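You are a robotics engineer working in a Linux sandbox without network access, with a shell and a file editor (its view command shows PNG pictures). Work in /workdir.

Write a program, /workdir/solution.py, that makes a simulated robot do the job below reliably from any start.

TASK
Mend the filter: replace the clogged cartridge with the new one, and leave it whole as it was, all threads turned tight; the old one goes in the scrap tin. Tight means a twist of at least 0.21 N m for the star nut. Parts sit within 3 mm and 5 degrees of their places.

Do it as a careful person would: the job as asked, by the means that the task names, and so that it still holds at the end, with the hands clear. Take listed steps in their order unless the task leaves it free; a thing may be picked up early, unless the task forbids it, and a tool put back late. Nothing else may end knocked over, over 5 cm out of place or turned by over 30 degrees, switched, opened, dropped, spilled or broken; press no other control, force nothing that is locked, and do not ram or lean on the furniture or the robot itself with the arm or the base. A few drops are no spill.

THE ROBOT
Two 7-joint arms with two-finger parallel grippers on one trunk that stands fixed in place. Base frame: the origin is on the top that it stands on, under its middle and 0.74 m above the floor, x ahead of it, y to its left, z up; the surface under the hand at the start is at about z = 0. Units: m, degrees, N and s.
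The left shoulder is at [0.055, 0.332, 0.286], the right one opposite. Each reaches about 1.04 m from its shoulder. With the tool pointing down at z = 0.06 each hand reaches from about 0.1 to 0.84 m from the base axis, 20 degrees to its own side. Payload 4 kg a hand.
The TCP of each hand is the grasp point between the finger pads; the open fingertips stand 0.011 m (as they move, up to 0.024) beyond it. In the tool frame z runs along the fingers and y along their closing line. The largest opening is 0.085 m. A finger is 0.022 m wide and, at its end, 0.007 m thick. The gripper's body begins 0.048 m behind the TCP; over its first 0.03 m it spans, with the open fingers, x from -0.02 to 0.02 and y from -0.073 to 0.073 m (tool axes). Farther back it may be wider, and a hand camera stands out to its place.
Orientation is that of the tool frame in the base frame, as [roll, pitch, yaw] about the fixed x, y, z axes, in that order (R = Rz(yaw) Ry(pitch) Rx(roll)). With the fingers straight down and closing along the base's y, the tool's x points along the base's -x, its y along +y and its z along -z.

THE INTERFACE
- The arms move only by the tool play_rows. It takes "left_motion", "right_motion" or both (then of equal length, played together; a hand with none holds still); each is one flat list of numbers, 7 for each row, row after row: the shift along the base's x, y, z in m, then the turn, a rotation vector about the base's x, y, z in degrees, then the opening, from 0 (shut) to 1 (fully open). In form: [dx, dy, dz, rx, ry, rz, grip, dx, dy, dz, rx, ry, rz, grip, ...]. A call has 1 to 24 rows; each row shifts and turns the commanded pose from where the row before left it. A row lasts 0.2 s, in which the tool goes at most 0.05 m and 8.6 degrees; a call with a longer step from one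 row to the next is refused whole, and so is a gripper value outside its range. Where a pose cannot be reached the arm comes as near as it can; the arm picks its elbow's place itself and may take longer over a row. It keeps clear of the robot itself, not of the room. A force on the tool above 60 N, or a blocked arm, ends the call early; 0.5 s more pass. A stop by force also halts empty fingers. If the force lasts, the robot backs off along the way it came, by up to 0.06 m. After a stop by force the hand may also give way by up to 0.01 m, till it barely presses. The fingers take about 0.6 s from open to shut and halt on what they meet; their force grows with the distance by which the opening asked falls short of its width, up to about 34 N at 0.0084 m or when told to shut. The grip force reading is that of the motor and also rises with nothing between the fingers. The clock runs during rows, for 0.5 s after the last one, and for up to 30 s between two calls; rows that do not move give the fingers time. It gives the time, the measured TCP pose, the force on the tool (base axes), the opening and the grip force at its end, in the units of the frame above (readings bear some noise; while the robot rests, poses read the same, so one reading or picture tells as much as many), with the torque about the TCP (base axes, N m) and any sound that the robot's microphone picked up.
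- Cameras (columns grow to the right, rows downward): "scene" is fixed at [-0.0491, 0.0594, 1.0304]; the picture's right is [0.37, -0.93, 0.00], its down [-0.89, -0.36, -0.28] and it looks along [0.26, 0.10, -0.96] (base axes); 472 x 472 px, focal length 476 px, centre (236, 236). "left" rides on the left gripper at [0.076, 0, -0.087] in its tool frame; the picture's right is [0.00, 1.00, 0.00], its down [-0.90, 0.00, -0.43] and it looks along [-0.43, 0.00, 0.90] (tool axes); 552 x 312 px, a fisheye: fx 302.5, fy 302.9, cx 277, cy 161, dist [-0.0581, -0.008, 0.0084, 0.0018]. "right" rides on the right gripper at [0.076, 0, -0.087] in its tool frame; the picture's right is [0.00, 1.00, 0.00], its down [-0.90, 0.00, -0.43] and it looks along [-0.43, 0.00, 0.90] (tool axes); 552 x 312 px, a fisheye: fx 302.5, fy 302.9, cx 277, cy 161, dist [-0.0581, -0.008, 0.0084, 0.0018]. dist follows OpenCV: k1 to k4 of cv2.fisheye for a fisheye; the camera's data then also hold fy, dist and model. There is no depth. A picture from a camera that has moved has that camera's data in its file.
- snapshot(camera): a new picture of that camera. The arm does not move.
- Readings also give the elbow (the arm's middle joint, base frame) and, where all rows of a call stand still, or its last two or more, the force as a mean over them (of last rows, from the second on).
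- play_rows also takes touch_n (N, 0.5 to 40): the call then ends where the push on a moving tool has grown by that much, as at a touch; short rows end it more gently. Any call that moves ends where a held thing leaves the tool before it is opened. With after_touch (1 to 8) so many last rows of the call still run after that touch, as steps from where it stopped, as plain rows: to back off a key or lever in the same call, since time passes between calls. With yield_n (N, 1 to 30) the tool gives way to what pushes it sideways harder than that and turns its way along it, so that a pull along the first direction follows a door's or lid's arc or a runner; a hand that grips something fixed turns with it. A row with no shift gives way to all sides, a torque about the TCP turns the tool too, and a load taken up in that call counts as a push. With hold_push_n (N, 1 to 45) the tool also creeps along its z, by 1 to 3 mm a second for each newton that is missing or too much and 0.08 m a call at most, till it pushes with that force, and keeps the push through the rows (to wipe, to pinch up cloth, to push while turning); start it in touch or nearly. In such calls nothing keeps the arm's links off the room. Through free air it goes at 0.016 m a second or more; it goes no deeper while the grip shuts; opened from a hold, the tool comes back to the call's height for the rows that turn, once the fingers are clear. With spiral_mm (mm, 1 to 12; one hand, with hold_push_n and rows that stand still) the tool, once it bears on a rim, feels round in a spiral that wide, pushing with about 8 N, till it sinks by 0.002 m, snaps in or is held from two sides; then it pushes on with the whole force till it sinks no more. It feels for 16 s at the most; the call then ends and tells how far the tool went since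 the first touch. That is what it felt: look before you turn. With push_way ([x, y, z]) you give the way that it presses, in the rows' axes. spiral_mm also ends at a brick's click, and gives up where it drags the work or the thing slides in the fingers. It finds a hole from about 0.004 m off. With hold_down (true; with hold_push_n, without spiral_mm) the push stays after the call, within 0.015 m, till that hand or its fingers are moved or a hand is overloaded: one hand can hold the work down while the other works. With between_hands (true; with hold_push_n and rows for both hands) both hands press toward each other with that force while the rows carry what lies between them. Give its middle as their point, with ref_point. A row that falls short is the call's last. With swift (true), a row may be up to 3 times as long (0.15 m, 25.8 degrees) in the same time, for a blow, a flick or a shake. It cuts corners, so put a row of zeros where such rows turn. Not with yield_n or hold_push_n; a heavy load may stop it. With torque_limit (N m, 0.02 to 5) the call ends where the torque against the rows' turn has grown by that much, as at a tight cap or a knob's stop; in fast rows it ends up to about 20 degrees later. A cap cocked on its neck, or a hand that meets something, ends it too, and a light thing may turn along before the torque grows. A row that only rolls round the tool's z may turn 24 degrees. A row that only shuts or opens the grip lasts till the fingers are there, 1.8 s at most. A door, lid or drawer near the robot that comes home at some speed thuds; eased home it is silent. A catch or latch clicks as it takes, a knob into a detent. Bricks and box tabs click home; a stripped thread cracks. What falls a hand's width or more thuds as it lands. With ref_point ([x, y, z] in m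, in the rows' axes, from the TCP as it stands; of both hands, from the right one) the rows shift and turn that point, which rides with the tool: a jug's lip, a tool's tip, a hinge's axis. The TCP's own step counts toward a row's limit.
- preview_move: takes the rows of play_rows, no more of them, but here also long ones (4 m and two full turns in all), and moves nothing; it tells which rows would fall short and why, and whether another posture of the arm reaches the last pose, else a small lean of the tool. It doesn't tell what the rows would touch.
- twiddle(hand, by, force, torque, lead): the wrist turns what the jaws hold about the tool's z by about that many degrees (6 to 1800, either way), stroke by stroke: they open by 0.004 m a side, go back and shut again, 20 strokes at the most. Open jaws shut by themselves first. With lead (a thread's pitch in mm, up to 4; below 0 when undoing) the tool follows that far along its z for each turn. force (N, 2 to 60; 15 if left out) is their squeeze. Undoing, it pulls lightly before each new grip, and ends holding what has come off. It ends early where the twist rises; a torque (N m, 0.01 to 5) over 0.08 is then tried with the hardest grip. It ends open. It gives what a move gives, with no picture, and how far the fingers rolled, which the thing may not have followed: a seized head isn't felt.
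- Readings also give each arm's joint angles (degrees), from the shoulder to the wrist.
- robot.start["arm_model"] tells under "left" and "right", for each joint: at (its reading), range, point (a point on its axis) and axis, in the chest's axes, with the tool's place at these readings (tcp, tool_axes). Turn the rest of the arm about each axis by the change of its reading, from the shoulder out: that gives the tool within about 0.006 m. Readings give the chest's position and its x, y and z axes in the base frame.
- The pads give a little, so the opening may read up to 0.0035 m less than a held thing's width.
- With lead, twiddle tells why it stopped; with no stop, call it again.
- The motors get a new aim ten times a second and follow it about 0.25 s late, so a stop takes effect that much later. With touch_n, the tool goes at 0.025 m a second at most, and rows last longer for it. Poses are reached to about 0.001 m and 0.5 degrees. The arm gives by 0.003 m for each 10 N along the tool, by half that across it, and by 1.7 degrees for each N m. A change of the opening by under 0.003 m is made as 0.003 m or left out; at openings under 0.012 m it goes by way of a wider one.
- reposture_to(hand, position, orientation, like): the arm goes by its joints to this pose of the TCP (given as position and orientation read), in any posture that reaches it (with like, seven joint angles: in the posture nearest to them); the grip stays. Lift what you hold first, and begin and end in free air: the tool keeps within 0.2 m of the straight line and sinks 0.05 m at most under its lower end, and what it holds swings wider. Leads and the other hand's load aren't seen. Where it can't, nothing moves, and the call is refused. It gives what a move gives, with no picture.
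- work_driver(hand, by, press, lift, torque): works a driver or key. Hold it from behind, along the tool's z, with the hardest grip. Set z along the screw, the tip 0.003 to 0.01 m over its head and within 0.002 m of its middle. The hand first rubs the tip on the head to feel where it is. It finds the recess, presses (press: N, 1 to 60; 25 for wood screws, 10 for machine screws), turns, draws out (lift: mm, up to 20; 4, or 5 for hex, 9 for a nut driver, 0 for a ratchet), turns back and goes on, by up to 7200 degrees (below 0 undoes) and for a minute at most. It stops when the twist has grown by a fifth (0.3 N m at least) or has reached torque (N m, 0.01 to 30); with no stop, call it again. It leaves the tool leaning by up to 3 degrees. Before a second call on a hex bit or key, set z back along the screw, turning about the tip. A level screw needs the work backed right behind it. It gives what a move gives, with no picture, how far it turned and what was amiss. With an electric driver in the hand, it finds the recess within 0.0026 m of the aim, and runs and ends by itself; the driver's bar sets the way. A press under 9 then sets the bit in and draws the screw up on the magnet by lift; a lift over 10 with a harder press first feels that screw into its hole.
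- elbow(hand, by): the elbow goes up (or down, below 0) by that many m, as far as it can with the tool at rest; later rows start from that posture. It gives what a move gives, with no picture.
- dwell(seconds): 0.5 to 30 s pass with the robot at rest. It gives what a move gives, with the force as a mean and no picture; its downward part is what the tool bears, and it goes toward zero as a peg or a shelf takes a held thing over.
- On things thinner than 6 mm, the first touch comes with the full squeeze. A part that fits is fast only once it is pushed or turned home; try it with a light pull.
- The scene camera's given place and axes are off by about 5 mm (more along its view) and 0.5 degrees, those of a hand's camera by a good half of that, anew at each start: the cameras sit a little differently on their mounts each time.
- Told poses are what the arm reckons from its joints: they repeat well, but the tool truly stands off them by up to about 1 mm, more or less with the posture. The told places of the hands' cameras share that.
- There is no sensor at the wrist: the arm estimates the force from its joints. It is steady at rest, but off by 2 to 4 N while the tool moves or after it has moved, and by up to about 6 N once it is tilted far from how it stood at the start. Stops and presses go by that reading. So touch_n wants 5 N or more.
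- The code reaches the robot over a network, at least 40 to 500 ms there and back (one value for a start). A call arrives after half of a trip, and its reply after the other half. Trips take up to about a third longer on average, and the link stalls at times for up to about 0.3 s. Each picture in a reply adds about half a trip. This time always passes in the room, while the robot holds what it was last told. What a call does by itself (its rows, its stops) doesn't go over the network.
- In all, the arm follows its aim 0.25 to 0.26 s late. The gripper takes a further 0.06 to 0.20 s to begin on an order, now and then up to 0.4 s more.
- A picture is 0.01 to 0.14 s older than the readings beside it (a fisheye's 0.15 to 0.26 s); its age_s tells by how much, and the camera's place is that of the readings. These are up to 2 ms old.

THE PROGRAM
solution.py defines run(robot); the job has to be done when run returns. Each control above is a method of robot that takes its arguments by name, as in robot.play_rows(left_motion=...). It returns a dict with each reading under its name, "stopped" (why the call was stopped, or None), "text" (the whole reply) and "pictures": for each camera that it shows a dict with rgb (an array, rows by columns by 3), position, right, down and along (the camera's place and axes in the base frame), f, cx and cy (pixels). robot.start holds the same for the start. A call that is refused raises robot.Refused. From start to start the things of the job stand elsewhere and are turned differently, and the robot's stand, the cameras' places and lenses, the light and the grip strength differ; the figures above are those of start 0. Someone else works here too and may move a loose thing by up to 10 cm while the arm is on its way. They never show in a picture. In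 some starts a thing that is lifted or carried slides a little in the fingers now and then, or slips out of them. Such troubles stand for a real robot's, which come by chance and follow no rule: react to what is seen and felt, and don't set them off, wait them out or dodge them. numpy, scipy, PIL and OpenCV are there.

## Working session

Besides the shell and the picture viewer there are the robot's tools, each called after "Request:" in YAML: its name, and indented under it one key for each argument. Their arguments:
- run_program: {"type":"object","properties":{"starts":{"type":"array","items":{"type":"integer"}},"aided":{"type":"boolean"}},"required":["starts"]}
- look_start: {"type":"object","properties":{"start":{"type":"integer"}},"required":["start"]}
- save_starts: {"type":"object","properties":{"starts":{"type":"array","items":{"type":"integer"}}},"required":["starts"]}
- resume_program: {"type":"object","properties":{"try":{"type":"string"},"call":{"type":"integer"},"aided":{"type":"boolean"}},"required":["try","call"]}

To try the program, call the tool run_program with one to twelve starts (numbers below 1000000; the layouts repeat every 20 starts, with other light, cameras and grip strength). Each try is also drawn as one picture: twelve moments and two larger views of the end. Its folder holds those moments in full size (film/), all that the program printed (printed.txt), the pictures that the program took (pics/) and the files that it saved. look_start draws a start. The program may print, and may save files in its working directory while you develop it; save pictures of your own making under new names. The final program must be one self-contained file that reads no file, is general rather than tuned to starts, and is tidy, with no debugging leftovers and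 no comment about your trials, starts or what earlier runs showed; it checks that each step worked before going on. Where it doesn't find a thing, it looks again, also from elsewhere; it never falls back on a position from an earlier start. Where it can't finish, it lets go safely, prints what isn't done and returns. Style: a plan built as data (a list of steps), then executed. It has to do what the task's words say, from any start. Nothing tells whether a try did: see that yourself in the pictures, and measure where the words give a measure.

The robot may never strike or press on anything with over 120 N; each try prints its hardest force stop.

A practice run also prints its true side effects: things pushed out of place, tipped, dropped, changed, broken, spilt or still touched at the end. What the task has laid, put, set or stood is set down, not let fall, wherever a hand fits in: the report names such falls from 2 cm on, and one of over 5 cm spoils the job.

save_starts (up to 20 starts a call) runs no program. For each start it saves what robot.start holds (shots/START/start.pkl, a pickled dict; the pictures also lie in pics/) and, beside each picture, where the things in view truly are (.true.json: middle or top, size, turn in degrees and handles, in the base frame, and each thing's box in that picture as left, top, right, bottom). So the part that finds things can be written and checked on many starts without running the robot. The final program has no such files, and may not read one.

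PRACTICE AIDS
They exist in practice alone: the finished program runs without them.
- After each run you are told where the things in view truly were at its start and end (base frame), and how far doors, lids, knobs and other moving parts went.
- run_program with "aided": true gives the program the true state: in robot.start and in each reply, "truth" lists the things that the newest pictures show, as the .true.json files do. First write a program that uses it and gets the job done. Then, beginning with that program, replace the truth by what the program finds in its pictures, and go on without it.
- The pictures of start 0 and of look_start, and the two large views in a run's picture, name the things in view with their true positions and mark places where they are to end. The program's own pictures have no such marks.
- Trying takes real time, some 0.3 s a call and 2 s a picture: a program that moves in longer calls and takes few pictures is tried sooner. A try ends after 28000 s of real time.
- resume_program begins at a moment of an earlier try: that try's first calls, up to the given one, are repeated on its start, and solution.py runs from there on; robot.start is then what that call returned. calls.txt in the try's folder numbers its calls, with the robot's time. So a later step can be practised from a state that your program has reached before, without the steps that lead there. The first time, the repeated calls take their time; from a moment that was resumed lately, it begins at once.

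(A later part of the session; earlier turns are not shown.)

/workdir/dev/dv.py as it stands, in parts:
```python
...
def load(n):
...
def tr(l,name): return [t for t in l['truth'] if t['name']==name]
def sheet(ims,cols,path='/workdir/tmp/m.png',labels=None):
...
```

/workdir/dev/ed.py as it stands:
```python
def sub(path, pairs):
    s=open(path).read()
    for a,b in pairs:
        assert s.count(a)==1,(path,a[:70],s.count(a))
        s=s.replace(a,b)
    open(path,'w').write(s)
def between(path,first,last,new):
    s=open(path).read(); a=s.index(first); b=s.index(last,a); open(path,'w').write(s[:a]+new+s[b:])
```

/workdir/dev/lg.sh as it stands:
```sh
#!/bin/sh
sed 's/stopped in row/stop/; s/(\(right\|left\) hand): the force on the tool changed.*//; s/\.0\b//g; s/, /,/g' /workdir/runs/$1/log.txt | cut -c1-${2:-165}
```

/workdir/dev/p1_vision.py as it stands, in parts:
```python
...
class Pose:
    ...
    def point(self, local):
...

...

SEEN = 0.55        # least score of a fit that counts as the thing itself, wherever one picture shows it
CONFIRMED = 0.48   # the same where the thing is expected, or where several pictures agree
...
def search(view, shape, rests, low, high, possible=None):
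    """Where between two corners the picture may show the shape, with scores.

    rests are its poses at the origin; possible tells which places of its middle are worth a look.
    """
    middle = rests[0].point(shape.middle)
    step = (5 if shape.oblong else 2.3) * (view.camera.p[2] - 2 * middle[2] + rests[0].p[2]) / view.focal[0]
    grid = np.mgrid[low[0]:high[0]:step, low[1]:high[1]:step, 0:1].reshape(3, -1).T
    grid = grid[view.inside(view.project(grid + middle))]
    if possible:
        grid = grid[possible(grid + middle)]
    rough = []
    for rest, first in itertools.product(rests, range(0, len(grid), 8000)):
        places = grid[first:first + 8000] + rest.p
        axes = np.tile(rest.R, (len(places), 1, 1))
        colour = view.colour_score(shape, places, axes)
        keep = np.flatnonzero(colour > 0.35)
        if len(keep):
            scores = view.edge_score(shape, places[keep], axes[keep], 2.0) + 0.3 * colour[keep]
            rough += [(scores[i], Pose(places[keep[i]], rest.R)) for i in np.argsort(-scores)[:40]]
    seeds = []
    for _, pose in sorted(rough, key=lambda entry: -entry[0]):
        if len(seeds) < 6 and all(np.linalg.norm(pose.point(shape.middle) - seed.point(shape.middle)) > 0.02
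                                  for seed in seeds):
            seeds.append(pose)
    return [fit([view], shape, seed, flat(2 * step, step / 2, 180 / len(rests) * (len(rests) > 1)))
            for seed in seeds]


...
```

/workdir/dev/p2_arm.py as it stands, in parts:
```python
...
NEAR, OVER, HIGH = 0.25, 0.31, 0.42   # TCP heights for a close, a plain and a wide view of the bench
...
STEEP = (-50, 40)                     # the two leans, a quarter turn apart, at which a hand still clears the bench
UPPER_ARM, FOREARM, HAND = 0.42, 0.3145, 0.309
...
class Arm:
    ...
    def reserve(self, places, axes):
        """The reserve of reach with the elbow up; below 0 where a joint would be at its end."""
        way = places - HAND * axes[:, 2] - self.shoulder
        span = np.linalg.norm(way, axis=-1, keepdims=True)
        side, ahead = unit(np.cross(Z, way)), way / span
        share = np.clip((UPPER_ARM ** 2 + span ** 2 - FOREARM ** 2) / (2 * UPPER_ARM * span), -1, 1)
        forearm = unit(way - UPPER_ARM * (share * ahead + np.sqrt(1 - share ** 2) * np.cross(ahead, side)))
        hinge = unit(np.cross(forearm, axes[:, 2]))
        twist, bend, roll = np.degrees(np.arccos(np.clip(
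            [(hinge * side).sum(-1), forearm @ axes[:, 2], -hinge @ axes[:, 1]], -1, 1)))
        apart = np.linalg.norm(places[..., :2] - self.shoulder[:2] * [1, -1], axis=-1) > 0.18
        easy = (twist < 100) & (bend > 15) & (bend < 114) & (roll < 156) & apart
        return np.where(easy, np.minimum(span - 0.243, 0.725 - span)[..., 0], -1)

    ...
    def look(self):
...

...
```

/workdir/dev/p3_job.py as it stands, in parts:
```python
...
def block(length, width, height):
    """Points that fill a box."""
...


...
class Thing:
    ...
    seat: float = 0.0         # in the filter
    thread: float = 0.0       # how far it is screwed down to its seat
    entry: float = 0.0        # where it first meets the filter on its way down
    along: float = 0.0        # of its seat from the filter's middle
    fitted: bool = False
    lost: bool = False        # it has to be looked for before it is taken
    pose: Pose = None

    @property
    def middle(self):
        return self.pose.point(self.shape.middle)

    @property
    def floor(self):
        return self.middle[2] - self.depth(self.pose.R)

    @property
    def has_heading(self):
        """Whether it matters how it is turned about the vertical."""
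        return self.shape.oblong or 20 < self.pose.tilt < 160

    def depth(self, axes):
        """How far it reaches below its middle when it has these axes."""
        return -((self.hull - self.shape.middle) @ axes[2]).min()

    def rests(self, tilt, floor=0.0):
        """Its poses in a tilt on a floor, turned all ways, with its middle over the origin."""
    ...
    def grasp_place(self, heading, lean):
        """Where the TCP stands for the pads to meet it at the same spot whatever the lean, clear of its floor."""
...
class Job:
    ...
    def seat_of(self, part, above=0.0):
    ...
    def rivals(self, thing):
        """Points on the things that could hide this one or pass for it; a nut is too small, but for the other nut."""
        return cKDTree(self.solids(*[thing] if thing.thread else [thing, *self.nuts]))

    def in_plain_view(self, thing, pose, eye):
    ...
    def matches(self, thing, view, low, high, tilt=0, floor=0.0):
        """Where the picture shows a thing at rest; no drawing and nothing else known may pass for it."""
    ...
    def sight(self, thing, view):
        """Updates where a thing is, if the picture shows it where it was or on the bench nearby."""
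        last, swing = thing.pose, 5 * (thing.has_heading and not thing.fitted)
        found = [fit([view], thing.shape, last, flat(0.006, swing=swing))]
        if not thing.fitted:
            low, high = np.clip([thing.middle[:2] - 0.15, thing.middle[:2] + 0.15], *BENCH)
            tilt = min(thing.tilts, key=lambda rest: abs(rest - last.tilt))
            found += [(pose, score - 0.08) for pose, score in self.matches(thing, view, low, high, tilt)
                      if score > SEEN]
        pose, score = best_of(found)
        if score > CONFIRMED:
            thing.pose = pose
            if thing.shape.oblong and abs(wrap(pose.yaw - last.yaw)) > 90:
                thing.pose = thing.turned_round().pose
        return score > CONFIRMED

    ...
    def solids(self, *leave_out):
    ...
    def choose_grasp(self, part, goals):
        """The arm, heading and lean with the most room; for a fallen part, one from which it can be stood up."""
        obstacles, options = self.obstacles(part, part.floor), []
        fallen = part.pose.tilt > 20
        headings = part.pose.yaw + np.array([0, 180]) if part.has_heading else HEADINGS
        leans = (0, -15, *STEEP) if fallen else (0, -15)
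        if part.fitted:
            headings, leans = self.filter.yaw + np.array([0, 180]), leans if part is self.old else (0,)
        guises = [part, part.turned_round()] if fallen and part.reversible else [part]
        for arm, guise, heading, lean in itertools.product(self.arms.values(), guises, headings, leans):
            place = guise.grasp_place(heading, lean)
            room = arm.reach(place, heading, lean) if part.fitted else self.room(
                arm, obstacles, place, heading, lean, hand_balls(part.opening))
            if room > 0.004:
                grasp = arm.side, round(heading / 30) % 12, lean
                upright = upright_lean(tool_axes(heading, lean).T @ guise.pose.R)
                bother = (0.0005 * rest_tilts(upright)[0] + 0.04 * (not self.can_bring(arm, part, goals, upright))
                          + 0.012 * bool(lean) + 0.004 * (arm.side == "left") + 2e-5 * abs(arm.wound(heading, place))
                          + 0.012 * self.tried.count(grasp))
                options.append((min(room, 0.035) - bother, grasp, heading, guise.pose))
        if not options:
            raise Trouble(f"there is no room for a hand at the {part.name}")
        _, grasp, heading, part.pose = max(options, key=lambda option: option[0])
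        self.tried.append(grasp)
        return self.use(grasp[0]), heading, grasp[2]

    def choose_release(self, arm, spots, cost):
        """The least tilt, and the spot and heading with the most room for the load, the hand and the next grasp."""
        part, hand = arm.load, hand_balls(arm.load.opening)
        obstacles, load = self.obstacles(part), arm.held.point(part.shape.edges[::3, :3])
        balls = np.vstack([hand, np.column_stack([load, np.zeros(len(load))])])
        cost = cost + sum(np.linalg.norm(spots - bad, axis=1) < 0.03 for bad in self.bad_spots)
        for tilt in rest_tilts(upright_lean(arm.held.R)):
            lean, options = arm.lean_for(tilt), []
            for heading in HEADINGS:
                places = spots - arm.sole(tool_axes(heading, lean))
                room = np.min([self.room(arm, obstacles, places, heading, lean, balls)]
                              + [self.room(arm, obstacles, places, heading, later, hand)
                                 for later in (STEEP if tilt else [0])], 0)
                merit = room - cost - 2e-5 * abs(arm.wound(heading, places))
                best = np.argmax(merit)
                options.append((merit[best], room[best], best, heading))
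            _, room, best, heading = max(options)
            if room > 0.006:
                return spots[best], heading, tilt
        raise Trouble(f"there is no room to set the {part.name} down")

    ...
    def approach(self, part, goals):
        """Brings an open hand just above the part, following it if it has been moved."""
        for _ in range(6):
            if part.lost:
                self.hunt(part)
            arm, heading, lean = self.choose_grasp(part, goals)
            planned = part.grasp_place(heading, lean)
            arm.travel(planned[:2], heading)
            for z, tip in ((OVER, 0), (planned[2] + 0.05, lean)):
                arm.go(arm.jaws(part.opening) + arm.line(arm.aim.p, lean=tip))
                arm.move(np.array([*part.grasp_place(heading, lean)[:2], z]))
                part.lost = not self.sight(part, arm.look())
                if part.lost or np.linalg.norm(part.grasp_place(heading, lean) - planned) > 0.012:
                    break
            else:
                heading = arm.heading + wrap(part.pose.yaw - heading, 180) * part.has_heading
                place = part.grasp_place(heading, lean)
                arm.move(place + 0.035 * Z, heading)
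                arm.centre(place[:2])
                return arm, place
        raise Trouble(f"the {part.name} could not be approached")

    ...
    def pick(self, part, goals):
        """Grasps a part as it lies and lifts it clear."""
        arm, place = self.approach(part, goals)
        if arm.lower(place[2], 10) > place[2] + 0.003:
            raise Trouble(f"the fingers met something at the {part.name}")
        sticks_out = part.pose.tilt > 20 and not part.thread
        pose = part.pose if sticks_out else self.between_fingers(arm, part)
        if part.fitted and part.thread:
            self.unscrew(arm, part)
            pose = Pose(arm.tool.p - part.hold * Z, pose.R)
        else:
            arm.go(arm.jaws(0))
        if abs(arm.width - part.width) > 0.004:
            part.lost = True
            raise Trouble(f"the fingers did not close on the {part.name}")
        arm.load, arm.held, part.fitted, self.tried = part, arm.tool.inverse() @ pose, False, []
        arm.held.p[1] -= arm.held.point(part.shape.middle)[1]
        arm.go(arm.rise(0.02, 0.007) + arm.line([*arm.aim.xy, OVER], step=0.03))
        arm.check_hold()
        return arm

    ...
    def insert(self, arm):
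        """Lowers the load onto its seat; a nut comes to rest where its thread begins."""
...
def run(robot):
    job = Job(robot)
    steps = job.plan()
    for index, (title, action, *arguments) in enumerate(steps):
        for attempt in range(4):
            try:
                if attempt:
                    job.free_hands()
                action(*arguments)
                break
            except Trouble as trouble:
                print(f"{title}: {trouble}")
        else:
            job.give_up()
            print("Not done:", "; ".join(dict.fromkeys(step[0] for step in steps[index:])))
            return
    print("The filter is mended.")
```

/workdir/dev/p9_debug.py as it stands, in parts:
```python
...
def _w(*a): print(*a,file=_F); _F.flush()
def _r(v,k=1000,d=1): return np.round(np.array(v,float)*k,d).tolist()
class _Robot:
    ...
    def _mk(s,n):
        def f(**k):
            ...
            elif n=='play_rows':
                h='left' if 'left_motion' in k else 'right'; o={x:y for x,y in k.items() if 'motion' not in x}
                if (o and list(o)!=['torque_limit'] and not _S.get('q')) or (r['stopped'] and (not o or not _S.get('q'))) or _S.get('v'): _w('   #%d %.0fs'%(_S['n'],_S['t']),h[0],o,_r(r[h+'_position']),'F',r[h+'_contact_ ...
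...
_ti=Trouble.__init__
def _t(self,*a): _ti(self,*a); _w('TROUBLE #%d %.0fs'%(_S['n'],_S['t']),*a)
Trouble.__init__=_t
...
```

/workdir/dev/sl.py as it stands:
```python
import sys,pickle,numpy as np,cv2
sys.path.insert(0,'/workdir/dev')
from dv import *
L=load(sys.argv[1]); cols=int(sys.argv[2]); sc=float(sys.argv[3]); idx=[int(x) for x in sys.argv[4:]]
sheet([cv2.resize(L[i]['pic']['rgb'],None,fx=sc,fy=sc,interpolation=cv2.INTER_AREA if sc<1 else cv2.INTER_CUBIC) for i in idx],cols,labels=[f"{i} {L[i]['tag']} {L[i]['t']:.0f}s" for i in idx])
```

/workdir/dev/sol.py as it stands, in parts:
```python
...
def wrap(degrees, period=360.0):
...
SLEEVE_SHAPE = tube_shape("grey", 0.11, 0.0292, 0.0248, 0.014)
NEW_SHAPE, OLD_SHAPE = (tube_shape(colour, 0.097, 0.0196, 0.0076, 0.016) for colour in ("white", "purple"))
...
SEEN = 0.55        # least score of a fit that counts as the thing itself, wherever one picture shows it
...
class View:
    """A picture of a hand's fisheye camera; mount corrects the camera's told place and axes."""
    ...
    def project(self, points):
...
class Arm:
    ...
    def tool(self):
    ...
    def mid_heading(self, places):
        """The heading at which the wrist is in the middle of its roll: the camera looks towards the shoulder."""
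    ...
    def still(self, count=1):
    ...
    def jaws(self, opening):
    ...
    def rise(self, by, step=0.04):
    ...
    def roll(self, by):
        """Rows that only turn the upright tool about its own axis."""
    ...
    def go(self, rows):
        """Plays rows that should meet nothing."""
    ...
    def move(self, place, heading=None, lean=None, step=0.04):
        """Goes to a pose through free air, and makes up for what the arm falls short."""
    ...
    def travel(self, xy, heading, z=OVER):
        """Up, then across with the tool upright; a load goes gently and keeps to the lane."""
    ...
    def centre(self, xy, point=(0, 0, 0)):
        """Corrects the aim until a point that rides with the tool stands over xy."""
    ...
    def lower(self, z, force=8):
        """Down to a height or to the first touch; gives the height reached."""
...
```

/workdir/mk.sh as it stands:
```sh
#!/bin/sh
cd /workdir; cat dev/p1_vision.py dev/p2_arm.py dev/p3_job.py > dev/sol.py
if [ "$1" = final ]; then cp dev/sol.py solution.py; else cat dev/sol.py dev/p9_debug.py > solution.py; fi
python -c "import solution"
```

```bash
cd /workdir; cat > dev/lh.sh <<'E'
#!/bin/sh
# short log: RUN FROM TO [width]
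/workdir/dev/lg.sh $1 ${4:-150} | sed 's/np.float64//; s/clogged c/old/; s/ \[[-0-9,]*\]$//' | awk -v a="$2" -v b="$3" '$0~a{f=1} b!=""&&f&&$0~b{exit} f' | awk '/^set_down/{sd=1} /^  land|^[a-z]/&&!/^set_down/{sd=0} !(sd&&/sight/)'
E
chmod +x dev/lh.sh; echo == 80; dev/lh.sh 026_start80 "pick ..sleeve.. #[34]" "" | cut -c1-150 | head -70
```

```text
== 80
pick ['sleeve'] #422 1045s
  grasp left 68 0
  sight[98] sleeve 1 [0.55] 0.6 [434,277,29] err [1,-2,-0] tilt 90/90
  sight[99] sleeve 1 [0.56] 0.56 [431,279,29] err [-2,-0,-0] tilt 90/90
TROUBLE #432 1072s the fingers met something at the sleeve
free_hands [] #432 1072s
pick ['sleeve'] #434 1076s
  grasp left 68 0
  sight[100] sleeve 1 [0.57] 0.57 [433,277,29] err [-0,-2,-0] tilt 90/90
  sight[101] sleeve 1 [0.58] 0.58 [432,279,29] err [-1,0,-0] tilt 90/90
  hold[102] [0.5,0.45,0.5] [96,1,13] lean -90 err [-2,-1,-0] tilt 90/90
set_down ['left'] #449 1109s
  release [220,-170,0] ((0),90)
  hold[103] [0.54,0.55,0.55] [98,-1,13] lean -90 err [-2,-1,2] tilt 87/90
  hold[104] [0.58,0.58,0.58] [97,-1,13] lean -90 err [-1,-1,1] tilt 87/90
  land 4.8
hunt ['sleeve'] #459 1132s
  examine[109] [220,-166,29] 0.70 [220,-166,29] err [-2,-2,-0] tilt 90/90
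pick ['sleeve'] #477 1192s
  grasp left 180 40
  sight[110] sleeve 1 [0.56] 0.56 [221,-165,29] err [-1,-1,-0] tilt 90/90
  sight[111] sleeve 1 [0.68] 0.68 [220,-165,29] err [-2,-1,-0] tilt 90/90
  hold[112] [0.64,0.59,0.59] [74,1,73] lean -50 err [-1,-1,-0] tilt 90/90
set_down ['left'] #491 1231s
  release [395,380,0] ((270),0)
  hold[113] [0.59,0.59,0.59] [73,-1,73] lean -50 err [-1,-1,0] tilt 130/50
  hold[114] [0.5,0.53,0.59] [59,-2,87] lean -48 err [-2,-19,2] tilt 180/2
  hold[115] [0.57,0.58,0.58] [60,-1,87] lean -48 err [-2,-18,2] tilt 178/0
  land 7.5
  sight[116] sleeve 1 [0.24] 1.06 [395,399,55] err [-2,-1,0] tilt 180/0
pick ['sleeve'] #507 1261s
  grasp left 180 0
  sight[117] sleeve 1 [1.03] 1.03 [395,399,55] err [-2,-1,0] tilt 180/0
  sight[118] sleeve 1 [0.89] 0.89 [395,399,55] err [-2,-1,0] tilt 180/0
  between[119] [0.86] err [-2,-1,0] tilt 180/0
  hold[120] [0.7,0.71,0.71] [0,1,108] lean 0 err [-2,-2,-1] tilt 180/0
insert ['left'] #523 1284s
  hold[121] [0.64,0.65,0.65] [2,1,108] lean 0 err [-1,-1,1] tilt 180/0
  hold[122] [0.63,0.63,0.64] [3,1,108] lean 0 err [-1,-1,1] tilt 180/0
  land 1
  between[123] [0.54] err [-1,0,0] tilt 180/0
pick ['head'] #534 1304s
  grasp right 179 0
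  sight[124] head 1 [0.83] 0.83 [420,-321,18] err [-1,-1,-1] tilt 0/0 yaw 0.3
  sight[125] head 1 [0.79] 0.79 [420,-321,18] err [-1,-1,-1] tilt 0/0 yaw 0.3
  between[126] [0.67] err [-1,-1,-1] tilt 0/0 yaw 0.3
  hold[127] [0.45,0.62,0.65] [1,1,30] lean 0 err [-1,-1,-1] tilt 1/0 yaw 0.4
insert ['right'] #552 1332s
  hold[128] [0.65,0.67,0.69] [0,-0,30] lean 0 err [-1,-1,-1] tilt 0/0 yaw 0.5
  hold[129] [0.65,0.66,0.67] [1,-0,30] lean 0 err [-0,-1,-0] tilt 0/0 yaw 0.4
  land -0.7
  between[130] [0.65] tilt ?/0
pick ['left star nut'] #565 1352s
  grasp right 210 0
  sight[131] left star 1 [0.87] 0.87 [420,-196,9] tilt ?/0
  sight[132] left star 1 [0.88] 0.89 [421,-196,9] tilt ?/0
  between[133] [0.93] tilt ?/0
  hold[134] [1.02,1.02,1.02] [-1,0,28] lean 0 tilt ?/0
insert ['right'] #579 1372s
DROP ('left star nut','on')
TROUBLE #580 1374s the left star nut slipped out of the fingers
free_hands [] #580 1374s
pick ['left star nut'] #580 1374s
hunt ['left star nut'] #580 1374s
Traceback (most recent call last):
  File "solution.py",line 1389,in run
    try: _run(_Robot(robot))
         ~~~~^^^^^^^^^^^^^^^
  File "solution.py",line 1319,in run
    _T['drop']=list(DROPS); _run0(robot)
```

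```bash
cd /workdir; echo == 92; dev/lh.sh 026_start92 "DROP" "" | head -40; echo == 94;  dev/lh.sh 026_start94 "DROP" "" | head -24; echo == 88;  dev/lh.sh 026_start88 "DROP ..sleeve" "" | grep -v "between\|hold\|land" | head -70
```

```text
== 92
DROP ('sleeve','off')
TROUBLE #188 494s the sleeve slipped out of the fingers
free_hands [] #188 494s
hunt ['sleeve'] #188 494s
   #199 549s reposture_to None None None [180.4,-255.5,359.5]
  examine[45] [58,-186,29] 0.65 [56,-186,29] err [-0,-1,-0] tilt 90/90
pick ['oldartridge'] #206 558s
  grasp left 90 -15
  sight[46] old 1 [0.98] 0.98 [310,99,86] err [-0,-1,-1] tilt 0/0
  sight[47] old 1 [0.85] 0.85 [310,99,86] err [-0,-1,-1] tilt 0/0
  between[48] [0.65] err [-1,-1,-1] tilt 0/0
  hold[49] [0.86,0.9,0.9] [23,-0,99] lean -15 err [0,-2,1] tilt 0/0
set_down ['left'] #221 590s
TROUBLE #221 590s there is no room to set the oldartridge down
free_hands [] #221 590s
set_down ['left'] #221 590s
  release [245,-45,0] ((90),0)
  hold[50] [0.86,0.9,0.9] [21,0,102] lean -15 err [-0,0,-3] tilt 15/15
  hold[51] [0.92,0.92,0.92] [21,0,102] lean -15 err [-0,1,-3] tilt 0/0
  land 2.7
  sight[52] old 1 [0.99] 0.99 [245,-49,48] err [0,-2,-1] tilt 0/0
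pick ['oldartridge'] #232 611s
  grasp left 120 -15
  sight[53] old 1 [0.98] 0.98 [245,-48,48] err [0,-1,-1] tilt 0/0
  sight[54] old 1 [0.97] 0.97 [245,-48,48] err [-0,-1,-1] tilt 0/0
  between[55] [0.98] err [-1,-1,-1] tilt 0/0
  hold[56] [0.89,0.93,0.94] [23,0,99] lean -15 err [-0,-1,-0] tilt 1/0
set_down ['left'] #245 631s
TROUBLE #245 631s there is no room to set the oldartridge down
free_hands [] #245 631s
set_down ['left'] #245 631s
  release [245,-45,0] ((90),0)
  hold[57] [0.88,0.88,0.89] [23,-0,99] lean -15 err [-0,-0,-1] tilt 15/15
  hold[58] [0.87,0.88,0.88] [23,0,99] lean -15 err [-1,-0,-1] tilt 1/0
  land 5.2
  sight[59] old 1 [0.98] 0.98 [245,-46,48] err [0,-1,-1] tilt 0/0
pick ['oldartridge'] #256 652s
  grasp left 120 -15
  sight[60] old 1 [0.99] 0.99 [246,-46,48] err [1,-1,-1] tilt 0/0
  sight[61] old 1 [0.96] 0.96 [245,-46,48] err [-0,-1,-1] tilt 0/0
== 94
DROP ('sleeve','off')
TROUBLE #197 439s the sleeve slipped out of the fingers
free_hands [] #197 439s
hunt ['sleeve'] #197 439s
   #202 456s reposture_to None None None [227.5,68.1,420.3]
   #223 516s reposture_to None None None [309.2,-18.2,360]
  examine[48] [409,-26,29] 0.45 [417,-27,29] err [132,-269,-22] tilt 111/90
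  examine[52] [257,317,29] 0.48 [260,315,29] err [-25,73,-22] tilt 111/90
   #259 610s reposture_to None None None [239.6,139.8,419.4]
  examine[58] [262,236,29] 0.44 [263,223,29] err [-22,-19,-22] tilt 111/90
  examine[62] [284,285,29] 0.49 [255,316,29] err [-30,74,-22] tilt 111/90
  examine[72] [219,249,29] 0.43 [219,256,29] err [-66,14,-22] tilt 111/90
  examine[73] [237,288,29] 0.54 [266,312,29] err [-19,70,-22] tilt 111/90
TROUBLE #332 826s the sleeve is nowhere to be seen
free_hands [] #332 826s
hunt ['sleeve'] #334 832s
  examine[79] [408,-25,29] 0.45 [417,-27,29] err [132,-269,-22] tilt 111/90
   #359 914s reposture_to None None None [268.7,-459.4,420.9]
  examine[83] [263,315,29] 0.48 [259,316,29] err [-26,74,-22] tilt 111/90
   #390 994s reposture_to None None None [238.3,139,419.4]
  examine[89] [261,234,29] 0.46 [219,255,29] err [-66,13,-22] tilt 111/90
  examine[93] [284,285,29] 0.50 [255,316,29] err [-30,74,-22] tilt 111/90
  examine[101] [224,243,29] 0.48 [217,247,29] err [-68,5,-22] tilt 111/90
  examine[105] [495,88,29] 0.21 [504,85,44] err [219,-157,-7] tilt 111/114
== 88
DROP ('sleeve','off')
TROUBLE #187 499s the sleeve slipped out of the fingers
free_hands [] #187 499s
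hunt ['sleeve'] #187 499s
   #193 520s reposture_to None None None [411.4,55.1,421.3]
  examine[47] [361,169,29] 0.68 [361,168,29] err [-0,-2,-0] tilt 90/90
pick ['oldartridge'] #216 583s
  grasp left 90 0
  sight[48] old 1 [1.01] 1.01 [360,-101,86] err [0,-1,-1] tilt 0/0
  sight[49] old 1 [0.96] 0.96 [360,-102,86] err [-0,-2,-1] tilt 0/0
set_down ['left'] #232 620s
  release [474,235,4] ((150),0)
  sight[54] old 1 [1.05] 1.05 [474,236,53] err [0,-1,-0] tilt 0/0
pick ['new cartridge'] #243 641s
  grasp left 120 0
  sight[55] new cartr 1 [1.04] 1.04 [223,-167,48] err [-1,-2,-1] tilt 0/0
  sight[56] new cartr 1 [0.93] 0.93 [223,-167,48] err [-1,-2,-1] tilt 0/0
insert ['left'] #257 665s
DROP ('new cartridge','on')
TROUBLE #258 667s the new cartridge slipped out of the fingers
free_hands [] #258 667s
pick ['new cartridge'] #258 667s
hunt ['new cartridge'] #258 667s
  examine[63] [185,-127,20] 0.82 [184,-128,20] err [-0,-1,-0] tilt 90/90
  grasp right 152 -50
  sight[64] new cartr 1 [0.85] 0.85 [184,-127,20] err [0,-0,-0] tilt 90/90
  sight[65] new cartr 1 [0.4] 0.56 [91,-77,20] err [-93,50,-0] tilt 90/90
  grasp left 331 40
  sight[66] new cartr 1 [0.09] 0.86 [185,-129,20] err [1,-2,-0] tilt 90/90
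  grasp left 153 0
  sight[67] new cartr 1 [0.84] 0.84 [184,-128,20] err [-0,-1,-0] tilt 90/90
  sight[68] new cartr 1 [0.79] 0.79 [183,-128,20] err [-1,-1,-0] tilt 90/90
set_down ['left'] #309 835s
  release [270,-20,0] ((30),90)
hunt ['new cartridge'] #319 863s
   #323 882s reposture_to None None None [271.8,-17.9,419.9]
  examine[77] [271,-21,20] 0.89 [271,-22,20] err [1,-1,-0] tilt 90/90
pick ['new cartridge'] #342 930s
  grasp left 29 -50
  sight[78] new cartr 1 [0.87] 0.87 [272,-22,20] err [2,-1,-0] tilt 90/90
  sight[79] new cartr 1 [0.7] 0.7 [273,-20,20] err [3,1,-0] tilt 90/90
set_down ['left'] #358 1002s
  release [445,55,0] ((90),0)
  sight[83] new cartr 1 [1.06] 1.06 [446,56,48] err [-0,-1,-1] tilt 0/0
pick ['new cartridge'] #370 1032s
  grasp right 270 0
  sight[84] new cartr 1 [1.03] 1.04 [447,56,48] err [1,-1,-1] tilt 0/0
  sight[85] new cartr 1 [0.93] 0.93 [447,57,48] err [1,-0,-1] tilt 0/0
insert ['right'] #387 1064s
pick ['sleeve'] #399 1084s
  grasp right 141 40
  sight[91] sleeve 1 [0.64] 0.64 [362,169,29] err [1,-1,-0] tilt 90/90
  sight[92] sleeve 1 [0.68] 0.68 [361,169,29] err [-0,-1,-0] tilt 90/90
TROUBLE #410 1122s the fingers met something at the sleeve
free_hands [] #410 1122s
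pick ['sleeve'] #412 1129s
  grasp right 141 40
  sight[93] sleeve 1 [0.5] 0.54 [364,172,29] err [3,2,-0] tilt 90/90
  sight[94] sleeve 1 [0.69] 0.69 [361,169,29] err [-0,-1,-0] tilt 90/90
TROUBLE #422 1161s the fingers met something at the sleeve
free_hands [] #422 1161s
pick ['sleeve'] #424 1168s
  grasp right 142 40
  sight[95] sleeve 1 [0.61] 0.61 [361,169,29] err [-0,-1,-0] tilt 90/90
  sight[96] sleeve 1 [0.68] 0.68 [361,169,29] err [-0,-1,-0] tilt 90/90
TROUBLE #435 1201s the fingers met something at the sleeve
free_hands [] #435 1201s
pick ['sleeve'] #437 1207s
  grasp right 141 0
  sight[97] sleeve 1 [0.63] 0.63 [362,169,29] err [1,-1,-0] tilt 90/90
```

```bash
cd /workdir; cat > tmp/a.py <<'E'
import sys; sys.path.insert(0,'/workdir/dev')
from dv import *
for s in (80,81,83,84,85):
    L=load(f'026_start{s}'); prev=None; last={}
    for i,l in enumerate(L):
        e=not l['truth']
        if e!=prev and i: print(s,i,l['tag'],'empty' if e else 'back',l['load'],{k:v for k,v in last.items()})
        prev=e
        for t in l['truth']:
            if t['name'] in('clear sleeve','new cartridge','filter head'): last[t['name'][:5]]=(t['tilt'],t['centre'][2])
    print(s,'end',last)
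E
python tmp/a.py; python dev/sl.py 026_start88 2 1.0 92 96 97 98
```

```text
80 130 ['insert', 'between_fingers'] empty None {'new c': (180, 0.087), 'clear': (180, 0.087), 'filte': (0, 0.194)}
80 end {'new c': (180, 0.087), 'clear': (180, 0.087), 'filte': (0, 0.194)}
81 196 ['insert', 'between_fingers'] empty None {'new c': (180, 0.112), 'clear': (0, 0.055), 'filte': (0, 0.019)}
81 end {'new c': (180, 0.112), 'clear': (0, 0.055), 'filte': (0, 0.019)}
83 89 ['insert', 'between_fingers'] empty None {'new c': (180, 0.112), 'clear': (90, 0.029), 'filte': (0, 0.019)}
83 end {'new c': (180, 0.112), 'clear': (90, 0.029), 'filte': (0, 0.019)}
84 109 ['insert', 'between_fingers'] empty None {'new c': (0, 0.087), 'clear': (179, 0.202), 'filte': (0, 0.019)}
84 116 ['insert', 'between_fingers'] back None {'new c': (0, 0.087), 'clear': (179, 0.202), 'filte': (0, 0.019)}
84 end {'new c': (0, 0.087), 'clear': (180, 0.087), 'filte': (0, 0.156)}
85 75 ['insert', 'between_fingers'] empty None {'new c': (180, 0.112), 'clear': (90, 0.029), 'filte': (0, 0.019)}
85 end {'new c': (180, 0.112), 'clear': (90, 0.029), 'filte': (0, 0.019)}
```

View /workdir/tmp/m.png

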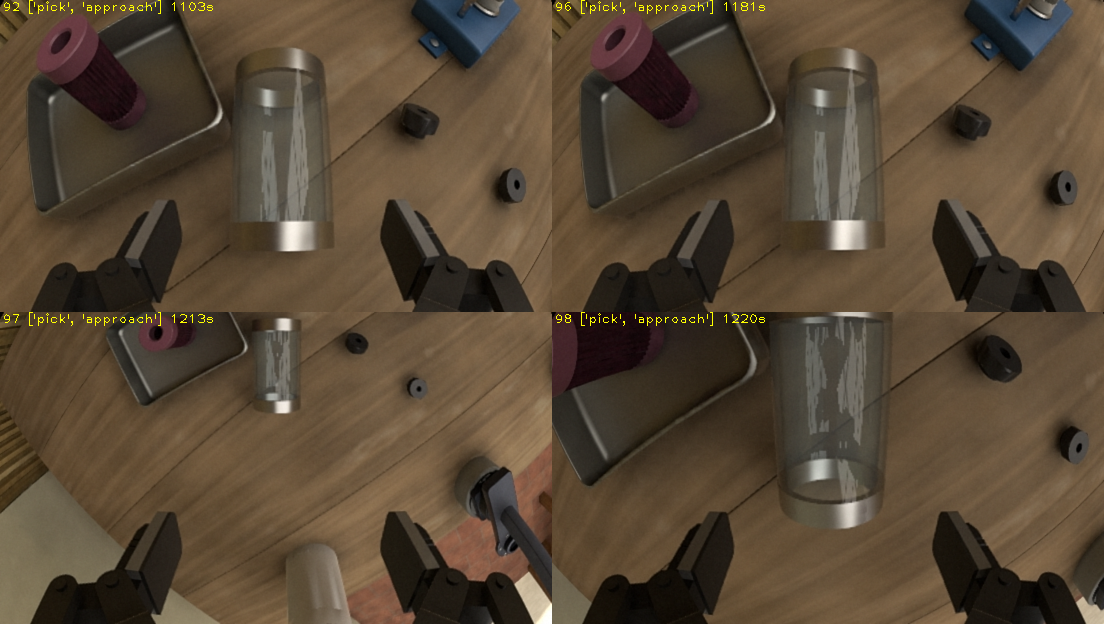

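```bash
cd /workdir; cat > tmp/a.py <<'E'
import sys; sys.path.insert(0,'/workdir/dev'); sys.path.insert(0,'/workdir/tmp')
from dv import *
ims=[];lab=[]
for s,name,shape in ((81,'new cartridge',NEW_SHAPE),(80,'clear sleeve',SLEEVE_SHAPE)):
  for n,want in ((f'026_start{s}',180),('025_start79',0)):
    L=load(n)
    for tag in ('approach','between_fingers'):
        C=[(l['p'][2],i,t) for i,l in enumerate(L) for t in tr(l,name) if l['tag'][-1]==tag and t['tilt']==want and t['centre'][2]<0.06 and np.linalg.norm(l['p'][:2]-t['centre'][:2])<0.01]
        _,i,t=min(C,key=lambda c:c[0]); l=L[i]; v=View(l['pic'],l['mount']); uv=v.project(np.array(t['centre'])+0.02*Z).astype(int)
        im=np.pad(l['pic']['rgb'],((150,150),(0,0),(0,0)))[uv[1]+150-115:uv[1]+150+115,uv[0]-90:uv[0]+90]; ims.append(cv2.resize(im,None,fx=1.4,fy=1.4,interpolation=cv2.INTER_CUBIC)); lab.append(f'{n[-2:]} tilt {want}')
sheet(ims,4,'/workdir/tmp/n.png',labels=lab)
E
python tmp/a.py
```

```text
(no output)
```

View /workdir/tmp/n.png

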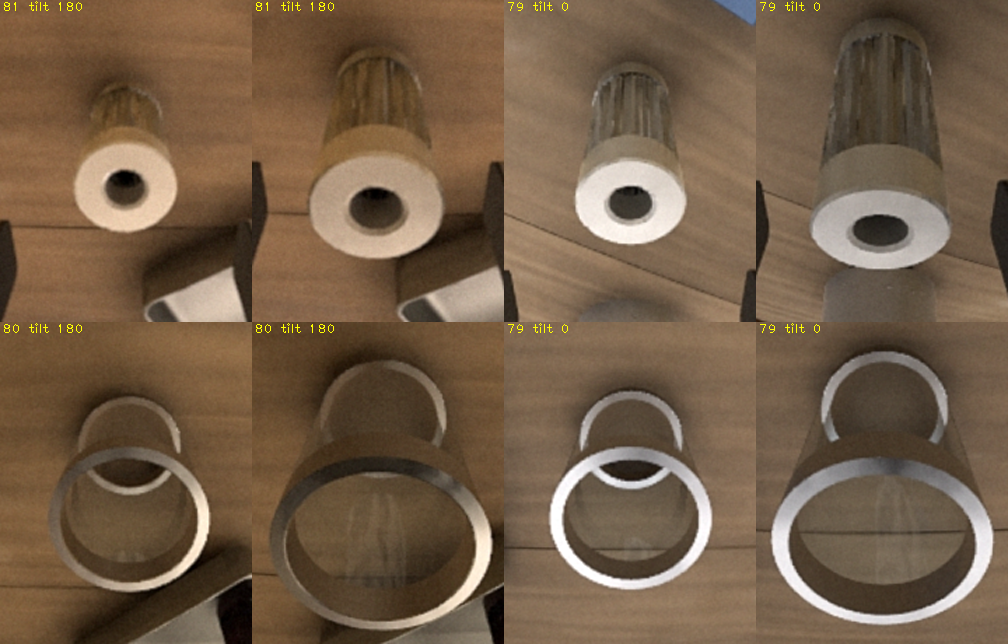

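```bash
cd /workdir; tail -12 runs/026_start88/log.txt | cut -c1-200; echo; dev/lh.sh 026_start81 "DROP ..sleeve" "pick ..old" | grep -v "between\|land" | head -50; sed -n '430,433p' runs/026_start80/calls.txt;  sed -n '408,411p' runs/026_start88/calls.txt
```

```text
  hold[101] [0.59, 0.59, 0.59] [96.0, -0.0, 12.0] lean -90 err [-0.0, -1.0, -0.0] tilt 90/90 [59.0, 48.0, -13.0, 82.0, 12.0, 51.0, -105.0]
  land 4.7 [59.0, 50.0, -12.0, 82.0, 12.0, 49.0, -105.0]
hunt ['sleeve'] #459 1262s
  examine[108] [320.0, 155.0, 29.0] 0.69 [320.0, 156.0, 29.0] err [0.0, -1.0, -0.0] tilt 90/90
pick ['sleeve'] #484 1336s
   #487 1360s reposture_to None None None [271.1, 461.0, 419.4] [-38.0, -9.0, -4.0, 94.0, -1.0, 95.0, 2.0]
  grasp right 331 -50
  sight[109] sleeve 1 [0.62] 0.62 [321.0, 156.0, 29.0] err [1.0, -1.0, -0.0] tilt 90/90
TROUBLE #497 1379s the right arm fell short of its aim
give_up [] #497 1379s
free_hands [] #497 1379s
END 500 calls 1388.8 s; cpu 362 elbow y,z 0.628 0.361 q1 175.7

DROP ('sleeve','off')
TROUBLE #192 450s the sleeve slipped out of the fingers
free_hands [] #192 450s
hunt ['sleeve'] #192 450s
   #199 472s reposture_to None None None [208.2,5.8,419.8]
  examine[46] [279,77,29] 0.60 [288,86,29] err [2,0,-0] tilt 90/90
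pick ['sleeve'] #214 515s
  grasp left 50 -50
  sight[47] sleeve 1 [0.6] 0.6 [287,86,29] err [1,0,-0] tilt 90/90
  sight[48] sleeve 0 [0.37] 0.45 [287,86,29] err [1,0,-0] tilt 90/90
hunt ['sleeve'] #223 542s
  examine[52] [259,283,29] 0.58 [269,266,29] err [-17,180,-0] tilt 90/90
  grasp right 211 40
   #238 632s reposture_to None None None [304,192.6,361.5]
  sight[53] sleeve 1 [0.4] 0.6 [265,281,29] err [-21,195,-0] tilt 90/90
  grasp left 209 -50
  sight[54] sleeve 1 [0.61] 0.61 [269,287,29] err [-17,201,-0] tilt 90/90
  sight[55] sleeve 0 [0.18] 0.46 [269,287,29] err [-17,201,-0] tilt 90/90
hunt ['sleeve'] #252 658s
  examine[62] [276,288,29] 0.51 [264,284,29] err [-22,198,-0] tilt 90/90
  examine[64] [306,203,29] 0.51 [309,204,27] err [23,118,-2] tilt 90/72
   #299 822s reposture_to None None None [240.2,139.7,419.8]
  examine[71] [285,86,29] 0.61 [287,87,29] err [1,1,-0] tilt 90/90
  grasp left 51 -50
  sight[72] sleeve 1 [0.62] 0.63 [287,86,29] err [1,0,-0] tilt 90/90
  sight[73] sleeve 0 [0.37] 0.46 [287,86,29] err [1,0,-0] tilt 90/90
hunt ['sleeve'] #326 906s
  examine[77] [258,283,29] 0.59 [269,266,29] err [-17,180,-0] tilt 90/90
  grasp right 30 -50
  sight[78] sleeve 0 [0.42] 0.54 [269,266,29] err [-17,180,-0] tilt 90/90
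hunt ['sleeve'] #344 996s
  examine[82] [260,280,29] 0.59 [257,285,29] err [-29,199,-0] tilt 90/90
  grasp left 210 -50
  sight[83] sleeve 1 [0.56] 0.62 [266,292,29] err [-20,206,-0] tilt 90/90
  sight[84] sleeve 0 [0.19] 0.47 [266,292,29] err [-20,206,-0] tilt 90/90
TROUBLE #368 1071s the sleeve could not be approached
free_hands [] #368 1071s
hunt ['sleeve'] #370 1107s
  examine[91] [276,289,29] 0.51 [264,284,29] err [-22,198,-0] tilt 90/90
  examine[93] [305,203,29] 0.52 [311,203,23] err [25,117,-6] tilt 90/72
   #417 1235s reposture_to None None None [329.1,-279.5,419.2]
   #423 1251s reposture_to None None None [238.4,140.6,419.1]
  examine[100] [286,85,29] 0.61 [288,86,29] err [2,0,-0] tilt 90/90
pick ['sleeve'] #441 1311s
  grasp left 51 -50
  sight[101] sleeve 1 [0.6] 0.61 [287,86,29] err [1,-0,-0] tilt 90/90
  sight[102] sleeve 0 [0.38] 0.47 [287,86,29] err [1,-0,-0] tilt 90/90
hunt ['sleeve'] #450 1337s
  examine[108] [289,85,29] 0.62 [288,86,29] err [2,0,-0] tilt 90/90
  grasp left 50 -50
430 1057.5 s snapshot
431 1070.6 s play_rows
432 1072.5 s play_rows
433 1074.0 s play_rows
408 1103.5 s snapshot
409 1121.4 s play_rows
410 1122.5 s play_rows
411 1124.3 s play_rows
```

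```bash
cd /workdir; python - <<'E'
import sys; sys.path.insert(0,'dev')
from ed import *
sub('dev/p1_vision.py',[
('''    step = (5 if shape.oblong else 2.3) * (view.camera.p[2] - 2 * middle[2] + rests[0].p[2]) / view.focal[0]
''','''    step = (5 if shape.oblong else 2.3) * max(view.camera.p[2] - 2 * middle[2] + rests[0].p[2], 0.1) / view.focal[0]
'''),
('SEEN = 0.55 ','SEEN = 0.6  '),
])
sub('dev/p2_arm.py',[
('''        way = places - HAND * axes[:, 2] - self.shoulder
''','''        wrist = places - HAND * axes[:, 2]
        way = wrist - self.shoulder
'''),
('''        apart = np.linalg.norm(places[..., :2] - self.shoulder[:2] * [1, -1], axis=-1) > 0.18
''','''        apart = np.linalg.norm(np.array([places, wrist])[..., :2] - self.shoulder[:2] * [1, -1], axis=-1).min(0) > 0.19
'''),
])
sub('dev/p3_job.py',[
('''    def depth(self, axes):''','''    @property
    def sticks_out(self):
        """Whether it lies so that its far end is out of the picture of a hand that takes it."""
        return self.pose.tilt > 20 and not self.thread

    def depth(self, axes):'''),
('''        sticks_out = part.pose.tilt > 20 and not part.thread
        pose = part.pose if sticks_out''','''        pose = part.pose if part.sticks_out'''),
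('''                part.lost = not self.sight(part, arm.look())
                if part.lost or np.linalg.norm(part.grasp_place(heading, lean) - planned) > 0.012:
                    break
''','''                if z == OVER or not part.sticks_out:
                    part.lost = not self.sight(part, arm.look())
                if part.lost:
                    break
                if np.linalg.norm(part.grasp_place(heading, lean) - planned) > 0.012:
                    self.tried.pop()
                    break
'''),
('0.012 * self.tried.count(grasp)','0.025 * self.tried.count(grasp)'),
('for later in (STEEP if tilt else [0])], 0)','for later in STEEP if tilt], 0)'),
('''        """Points on the things that could hide this one or pass for it; a nut is too small, but for the other nut."""
        return cKDTree(self.solids(*[thing] if thing.thread else [thing, *self.nuts]))
''','''        """Points on what could hide a thing or pass for it: a nut only for a nut, the tin's floor for the sleeve."""
        points = self.solids(*[thing] if thing.thread else [thing, *self.nuts])
        if thing is self.sleeve:
            points = np.vstack([points, self.tin.pose.point(block(0.16, 0.13, 0.04))])
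        return cKDTree(points)
'''),
('for attempt in range(4):','for attempt in range(6):'),
])
sub('dev/p9_debug.py',[
("_w('TROUBLE #%d %.0fs'%(_S['n'],_S['t']),*a)","_w('TROUBLE #%d %.0fs'%(_S['n'],_S['t']),*a); _w('     last:',_S.get('last'))"),
("                h='left' if 'left_motion' in k else 'right'; o=","                h='left' if 'left_motion' in k else 'right'; _S['last']=(h,_r(r[h+'_position'],d=0),r[h+'_contact_force'],_r(r[h+'_joint angles'],1,0),(r['stopped'] or '')[:60],r['text'][:160].split('time_s')[0]); o="),
])
E
./mk.sh; dev/lh.sh 026_start83 "DROP ..sleeve" "" | grep "DROP\|TROUB\|grasp\|release\|examine\|^pick\|twiddle" | sed 's/ #[0-9]* [0-9]*s//' | tr '\n' ';' | sed 's/;  */; /g; s/;pick/\npick/g' | cut -c1-420; grep -h -A1 "calibrate\|find_filter" runs/026_start80/log.txt | head; grep -h "examine" runs/026_start8[0145]/log.txt | sed 's/\.0\b//g; s/, /,/g' | awk '{print $3,$6,$8}' | tr '\n' ';'
```

```text
DROP ('sleeve','off');TROUBLE the sleeve slipped out of the fingers; examine[46] [142,-83,29] 0.67 [142,-83,29] err [1,-1,-0] tilt 90/90
pick ['oldartridge']; grasp right 270 0; release [211,220,4] ((270),0)
pick ['new cartridge']; grasp left 150 0;DROP ('new cartridge','on');TROUBLE the new cartridge slipped out of the fingers
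pick ['new cartridge']; examine[64] [159,-227,20] 0.85 [159,-225,20] err [0,-2,-0] tilt 90/90; grasp left 34 0; release [470,330,0] ((60),90); examine[76] [471,329,20] 0.86 [472,329,20] err [-0,-1,-0] tilt 90/90
pick ['new cartridge']; grasp left 60 40; release [370,180,0] ((270),0)
pick ['new cartridge']; grasp right 240 0
pick ['sleeve']; grasp left 234 -50; examine[97] [141,-83,29] 0.66 [142,-83,29] tilt ?/90; grasp left 233 -50; examine[105] [141,-83,29] 0.65 [142,-83,29] tilt ?/90; grasp left 233 -50; examine[113] [142,-85,29] 0.65 [142,-83,29] tilt ?/90; grasp left 233 -50; examine[121] [141,-83,29] 0.66 [142,-83,29] tilt ?/90; grasp left 53 0; release [495,405,0] ((60),90); examine[133] [500,402,29] 0.64 [494,405,29] tilt ?/90
pick ['sleeve']; grasp left 61 -50; examine[142] [493,406,29] 0.64 [494,405,29] tilt ?/90; grasp left 61 -50; examine[151] [493,406,29] 0.64 [494,405,29] tilt ?/90; grasp left 61 -50; examine[160] [493,406,29] 0.64 [494,405,29] tilt ?/90; grasp left 241 0; release [495,405,0] ((60),90); examine[172] [492,405,29] 0.65 [493,405,29] tilt ?/90
pick ['sleeve']; grasp left 60 -50; examine[181] [499,401,29] 0.64 [494,405,29] tilt ?/90; grasp left 60 -50; examine[190] [492,406,29] 0.64 [494,405,29] tilt ?/90; grasp left 60 -50; examine[199] [493,405,29] 0.65 [494,405,29] tilt ?/90; grasp left 240 0; release [495,405,0] ((60),90);TROUBLE the sleeve slipped out of the fingers
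pick ['sleeve']; examine[209] [453,341,29] 0.66 [454,341,29] tilt ?/90; grasp left 263 -50; examine[218] [461,341,29] 0.71 [454,341,29] tilt ?/90; grasp left 83 40;TROUBLE the sleeve slipped out of the fingers
pick ['sleeve']; examine[227] [452,340,29] 0.68 [453,340,29] tilt ?/90; grasp left 263 -50; examine[235] [208,264,29] 0.55 [206,270,35] tilt ?/63; examine[239] [455,340,29] 0.70 [454,340,29] tilt ?/90; grasp left 82 40; release [395,230,0] ((210),0)
pick ['sleeve']; grasp left 150 0
pick ['head']; grasp right 239 0
pick ['left star nut']; grasp right 180 0;DROP ('left star nut','on');TROUBLE the left star nut slipped out of the fingers
pick ['left star nut']; examine[273] [376,-328,9] 0.91 [377,-325,9] tilt ?/0; grasp right 180 0
pick ['right star nut']; grasp right 300 0; twiddle the twist at the wrist rose to the torque asked for 424 5 [310.3,-157.8,182.3]; twiddle the twist at the wrist rose to the torque asked for 169 3 [309.3,-41.6,181.4]; twiddle the twist at the wrist rose to the torque asked for 1 2 [309.9,-157.5,183.1]; twiddle the twist at the wrist rose to the torque asked for 1 2 [309.2,-41.9,183.1];
find_filter [] #0 0s
calibrate ['left'] #18 52s
  mount [0.4, 4.2, 2.2, -3.4, 4.0, 1.7] [308.7, 49.4, 0.0] 90.13 err [-1.0, -1.0, 1.0] tilt 0/0 yaw 0.1
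calibrate ['right'] #35 87s
  mount [1.2, 1.3, 3.5, -1.4, 2.5, 3.8] [309.1, 49.3, 0.0] 90.31 err [-1.0, -1.0, 1.0] tilt 0/0 yaw 0.3
0.49 [-175,28,-1] 90/74;0.49 [-230,106,-0] 90/90;0.62 [-2,-1,-0] 90/90;0.81 [-2,-1,-0] 90/90;0.86 [-2,-1,-0] 90/90;0.70 [-2,-2,-0] 90/90;self.examine(thing,guess,far_views)  ;913,in  ;0.60 [2,0,-0] 90/90;0.58 [-17,180,-0] 90/90;0.51 [-22,198,-0] 90/90;0.51 [23,118,-2] 90/72;0.61 [1,1,-0] 90/90;0.59 [-17,180,-0] 90/90;0.59 [-29,199,-0] 90/90;0.51 [-22,198,-0] 90/90;0.52 [25,117,-6] 90/72;0.61 [2,0,-0] 90/90;0.62 [2,0,-0] 90/90;0.62 [2,0,-0] 90/90;0.65 [0,-0,-0] 90/90;0.65 [0,-0,-0] 90/90;0.90 [1,1,-1] 0/0;0.85 [0,0,-0] 90/90;0.92 ?/180 ;0.76 ?/90 ;0.60 [-0,-0,-0] 90/90;0.28 [-19,-195,28] 90/0;0.83 [-1,-1,-0] 90/90;0.82 [-1,-1,-0] 90/90;0.86 [-0,-2,0] 180/180;0.77 [1,0,0] 90/90;0.65 [-1,0,-0] 90/90;0.84 [0,1,-0] 90/90;0.86 ?/0 ;0.71 ?/0 ;
```

```bash
cd /workdir; python - <<'E'
import sys; sys.path.insert(0,'dev')
from ed import *
sub('dev/p1_vision.py',[('SEEN = 0.6  ','SEEN = 0.55 ')])
sub('dev/p3_job.py',[('''            found += [(pose, score - 0.08) for pose, score in self.matches(thing, view, low, high, tilt)
                      if score > SEEN]''','''            found += [(pose, score - 0.08) for pose, score in self.matches(thing, view, low, high, tilt)
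                      if score - 0.08 > SEEN]''')])
E
cat > dev/t5.py <<'E'


# measures the twist that it takes to undo each nut after the job
_run1=run
def run(robot):
    _run1(robot); j=_S['job']
    if not all(n.fitted for n in j.nuts) or not j.new.fitted: return
    a=j.arms['right']; a.robot=robot; F=open('twist.txt','w')
    def mean(): 
        R=[robot.dwell(seconds=0.5) for _ in range(14)]; t=[r['right_ft_torque'][2] for r in R]
        return round(float(np.mean(t)),2),round(float(np.std(t)),2),round(wrap(a.tool.yaw-a.aim.yaw),1)
    for nut in j.nuts:
        place=j.seat_of(nut).p+(nut.hold+0.001)*Z
        a.travel(place[:2],a.mid_heading(place)); a.go(a.jaws(0.043)); a.move(place+0.03*Z); a.centre(place[:2]); a.lower(place[2],10); T=[mean()]; a.go(a.jaws(0)+a.still(2)); T+=[mean()]
        for k in range(8):
            a.go(a.roll(3.0 if nut.along<0 else -3.0)+a.still(1)); T.append(mean())
            if abs(T[-1][0]-T[0][0])>0.5: break
        print(nut.name,'undo' if nut.along<0 else 'on',T,file=F,flush=True); a.go(a.jaws(0.05)); a.go(a.rise(0.04))
E
./mk.sh; (cat dev/sol.py; echo "DROPS=[('clogged cartridge','off'),('sleeve','on'),('right star nut','on')]"; cat dev/t4.py dev/p9_debug.py dev/t5.py) > solution.py; python -c "import solution"
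```

```text
(no output)
```

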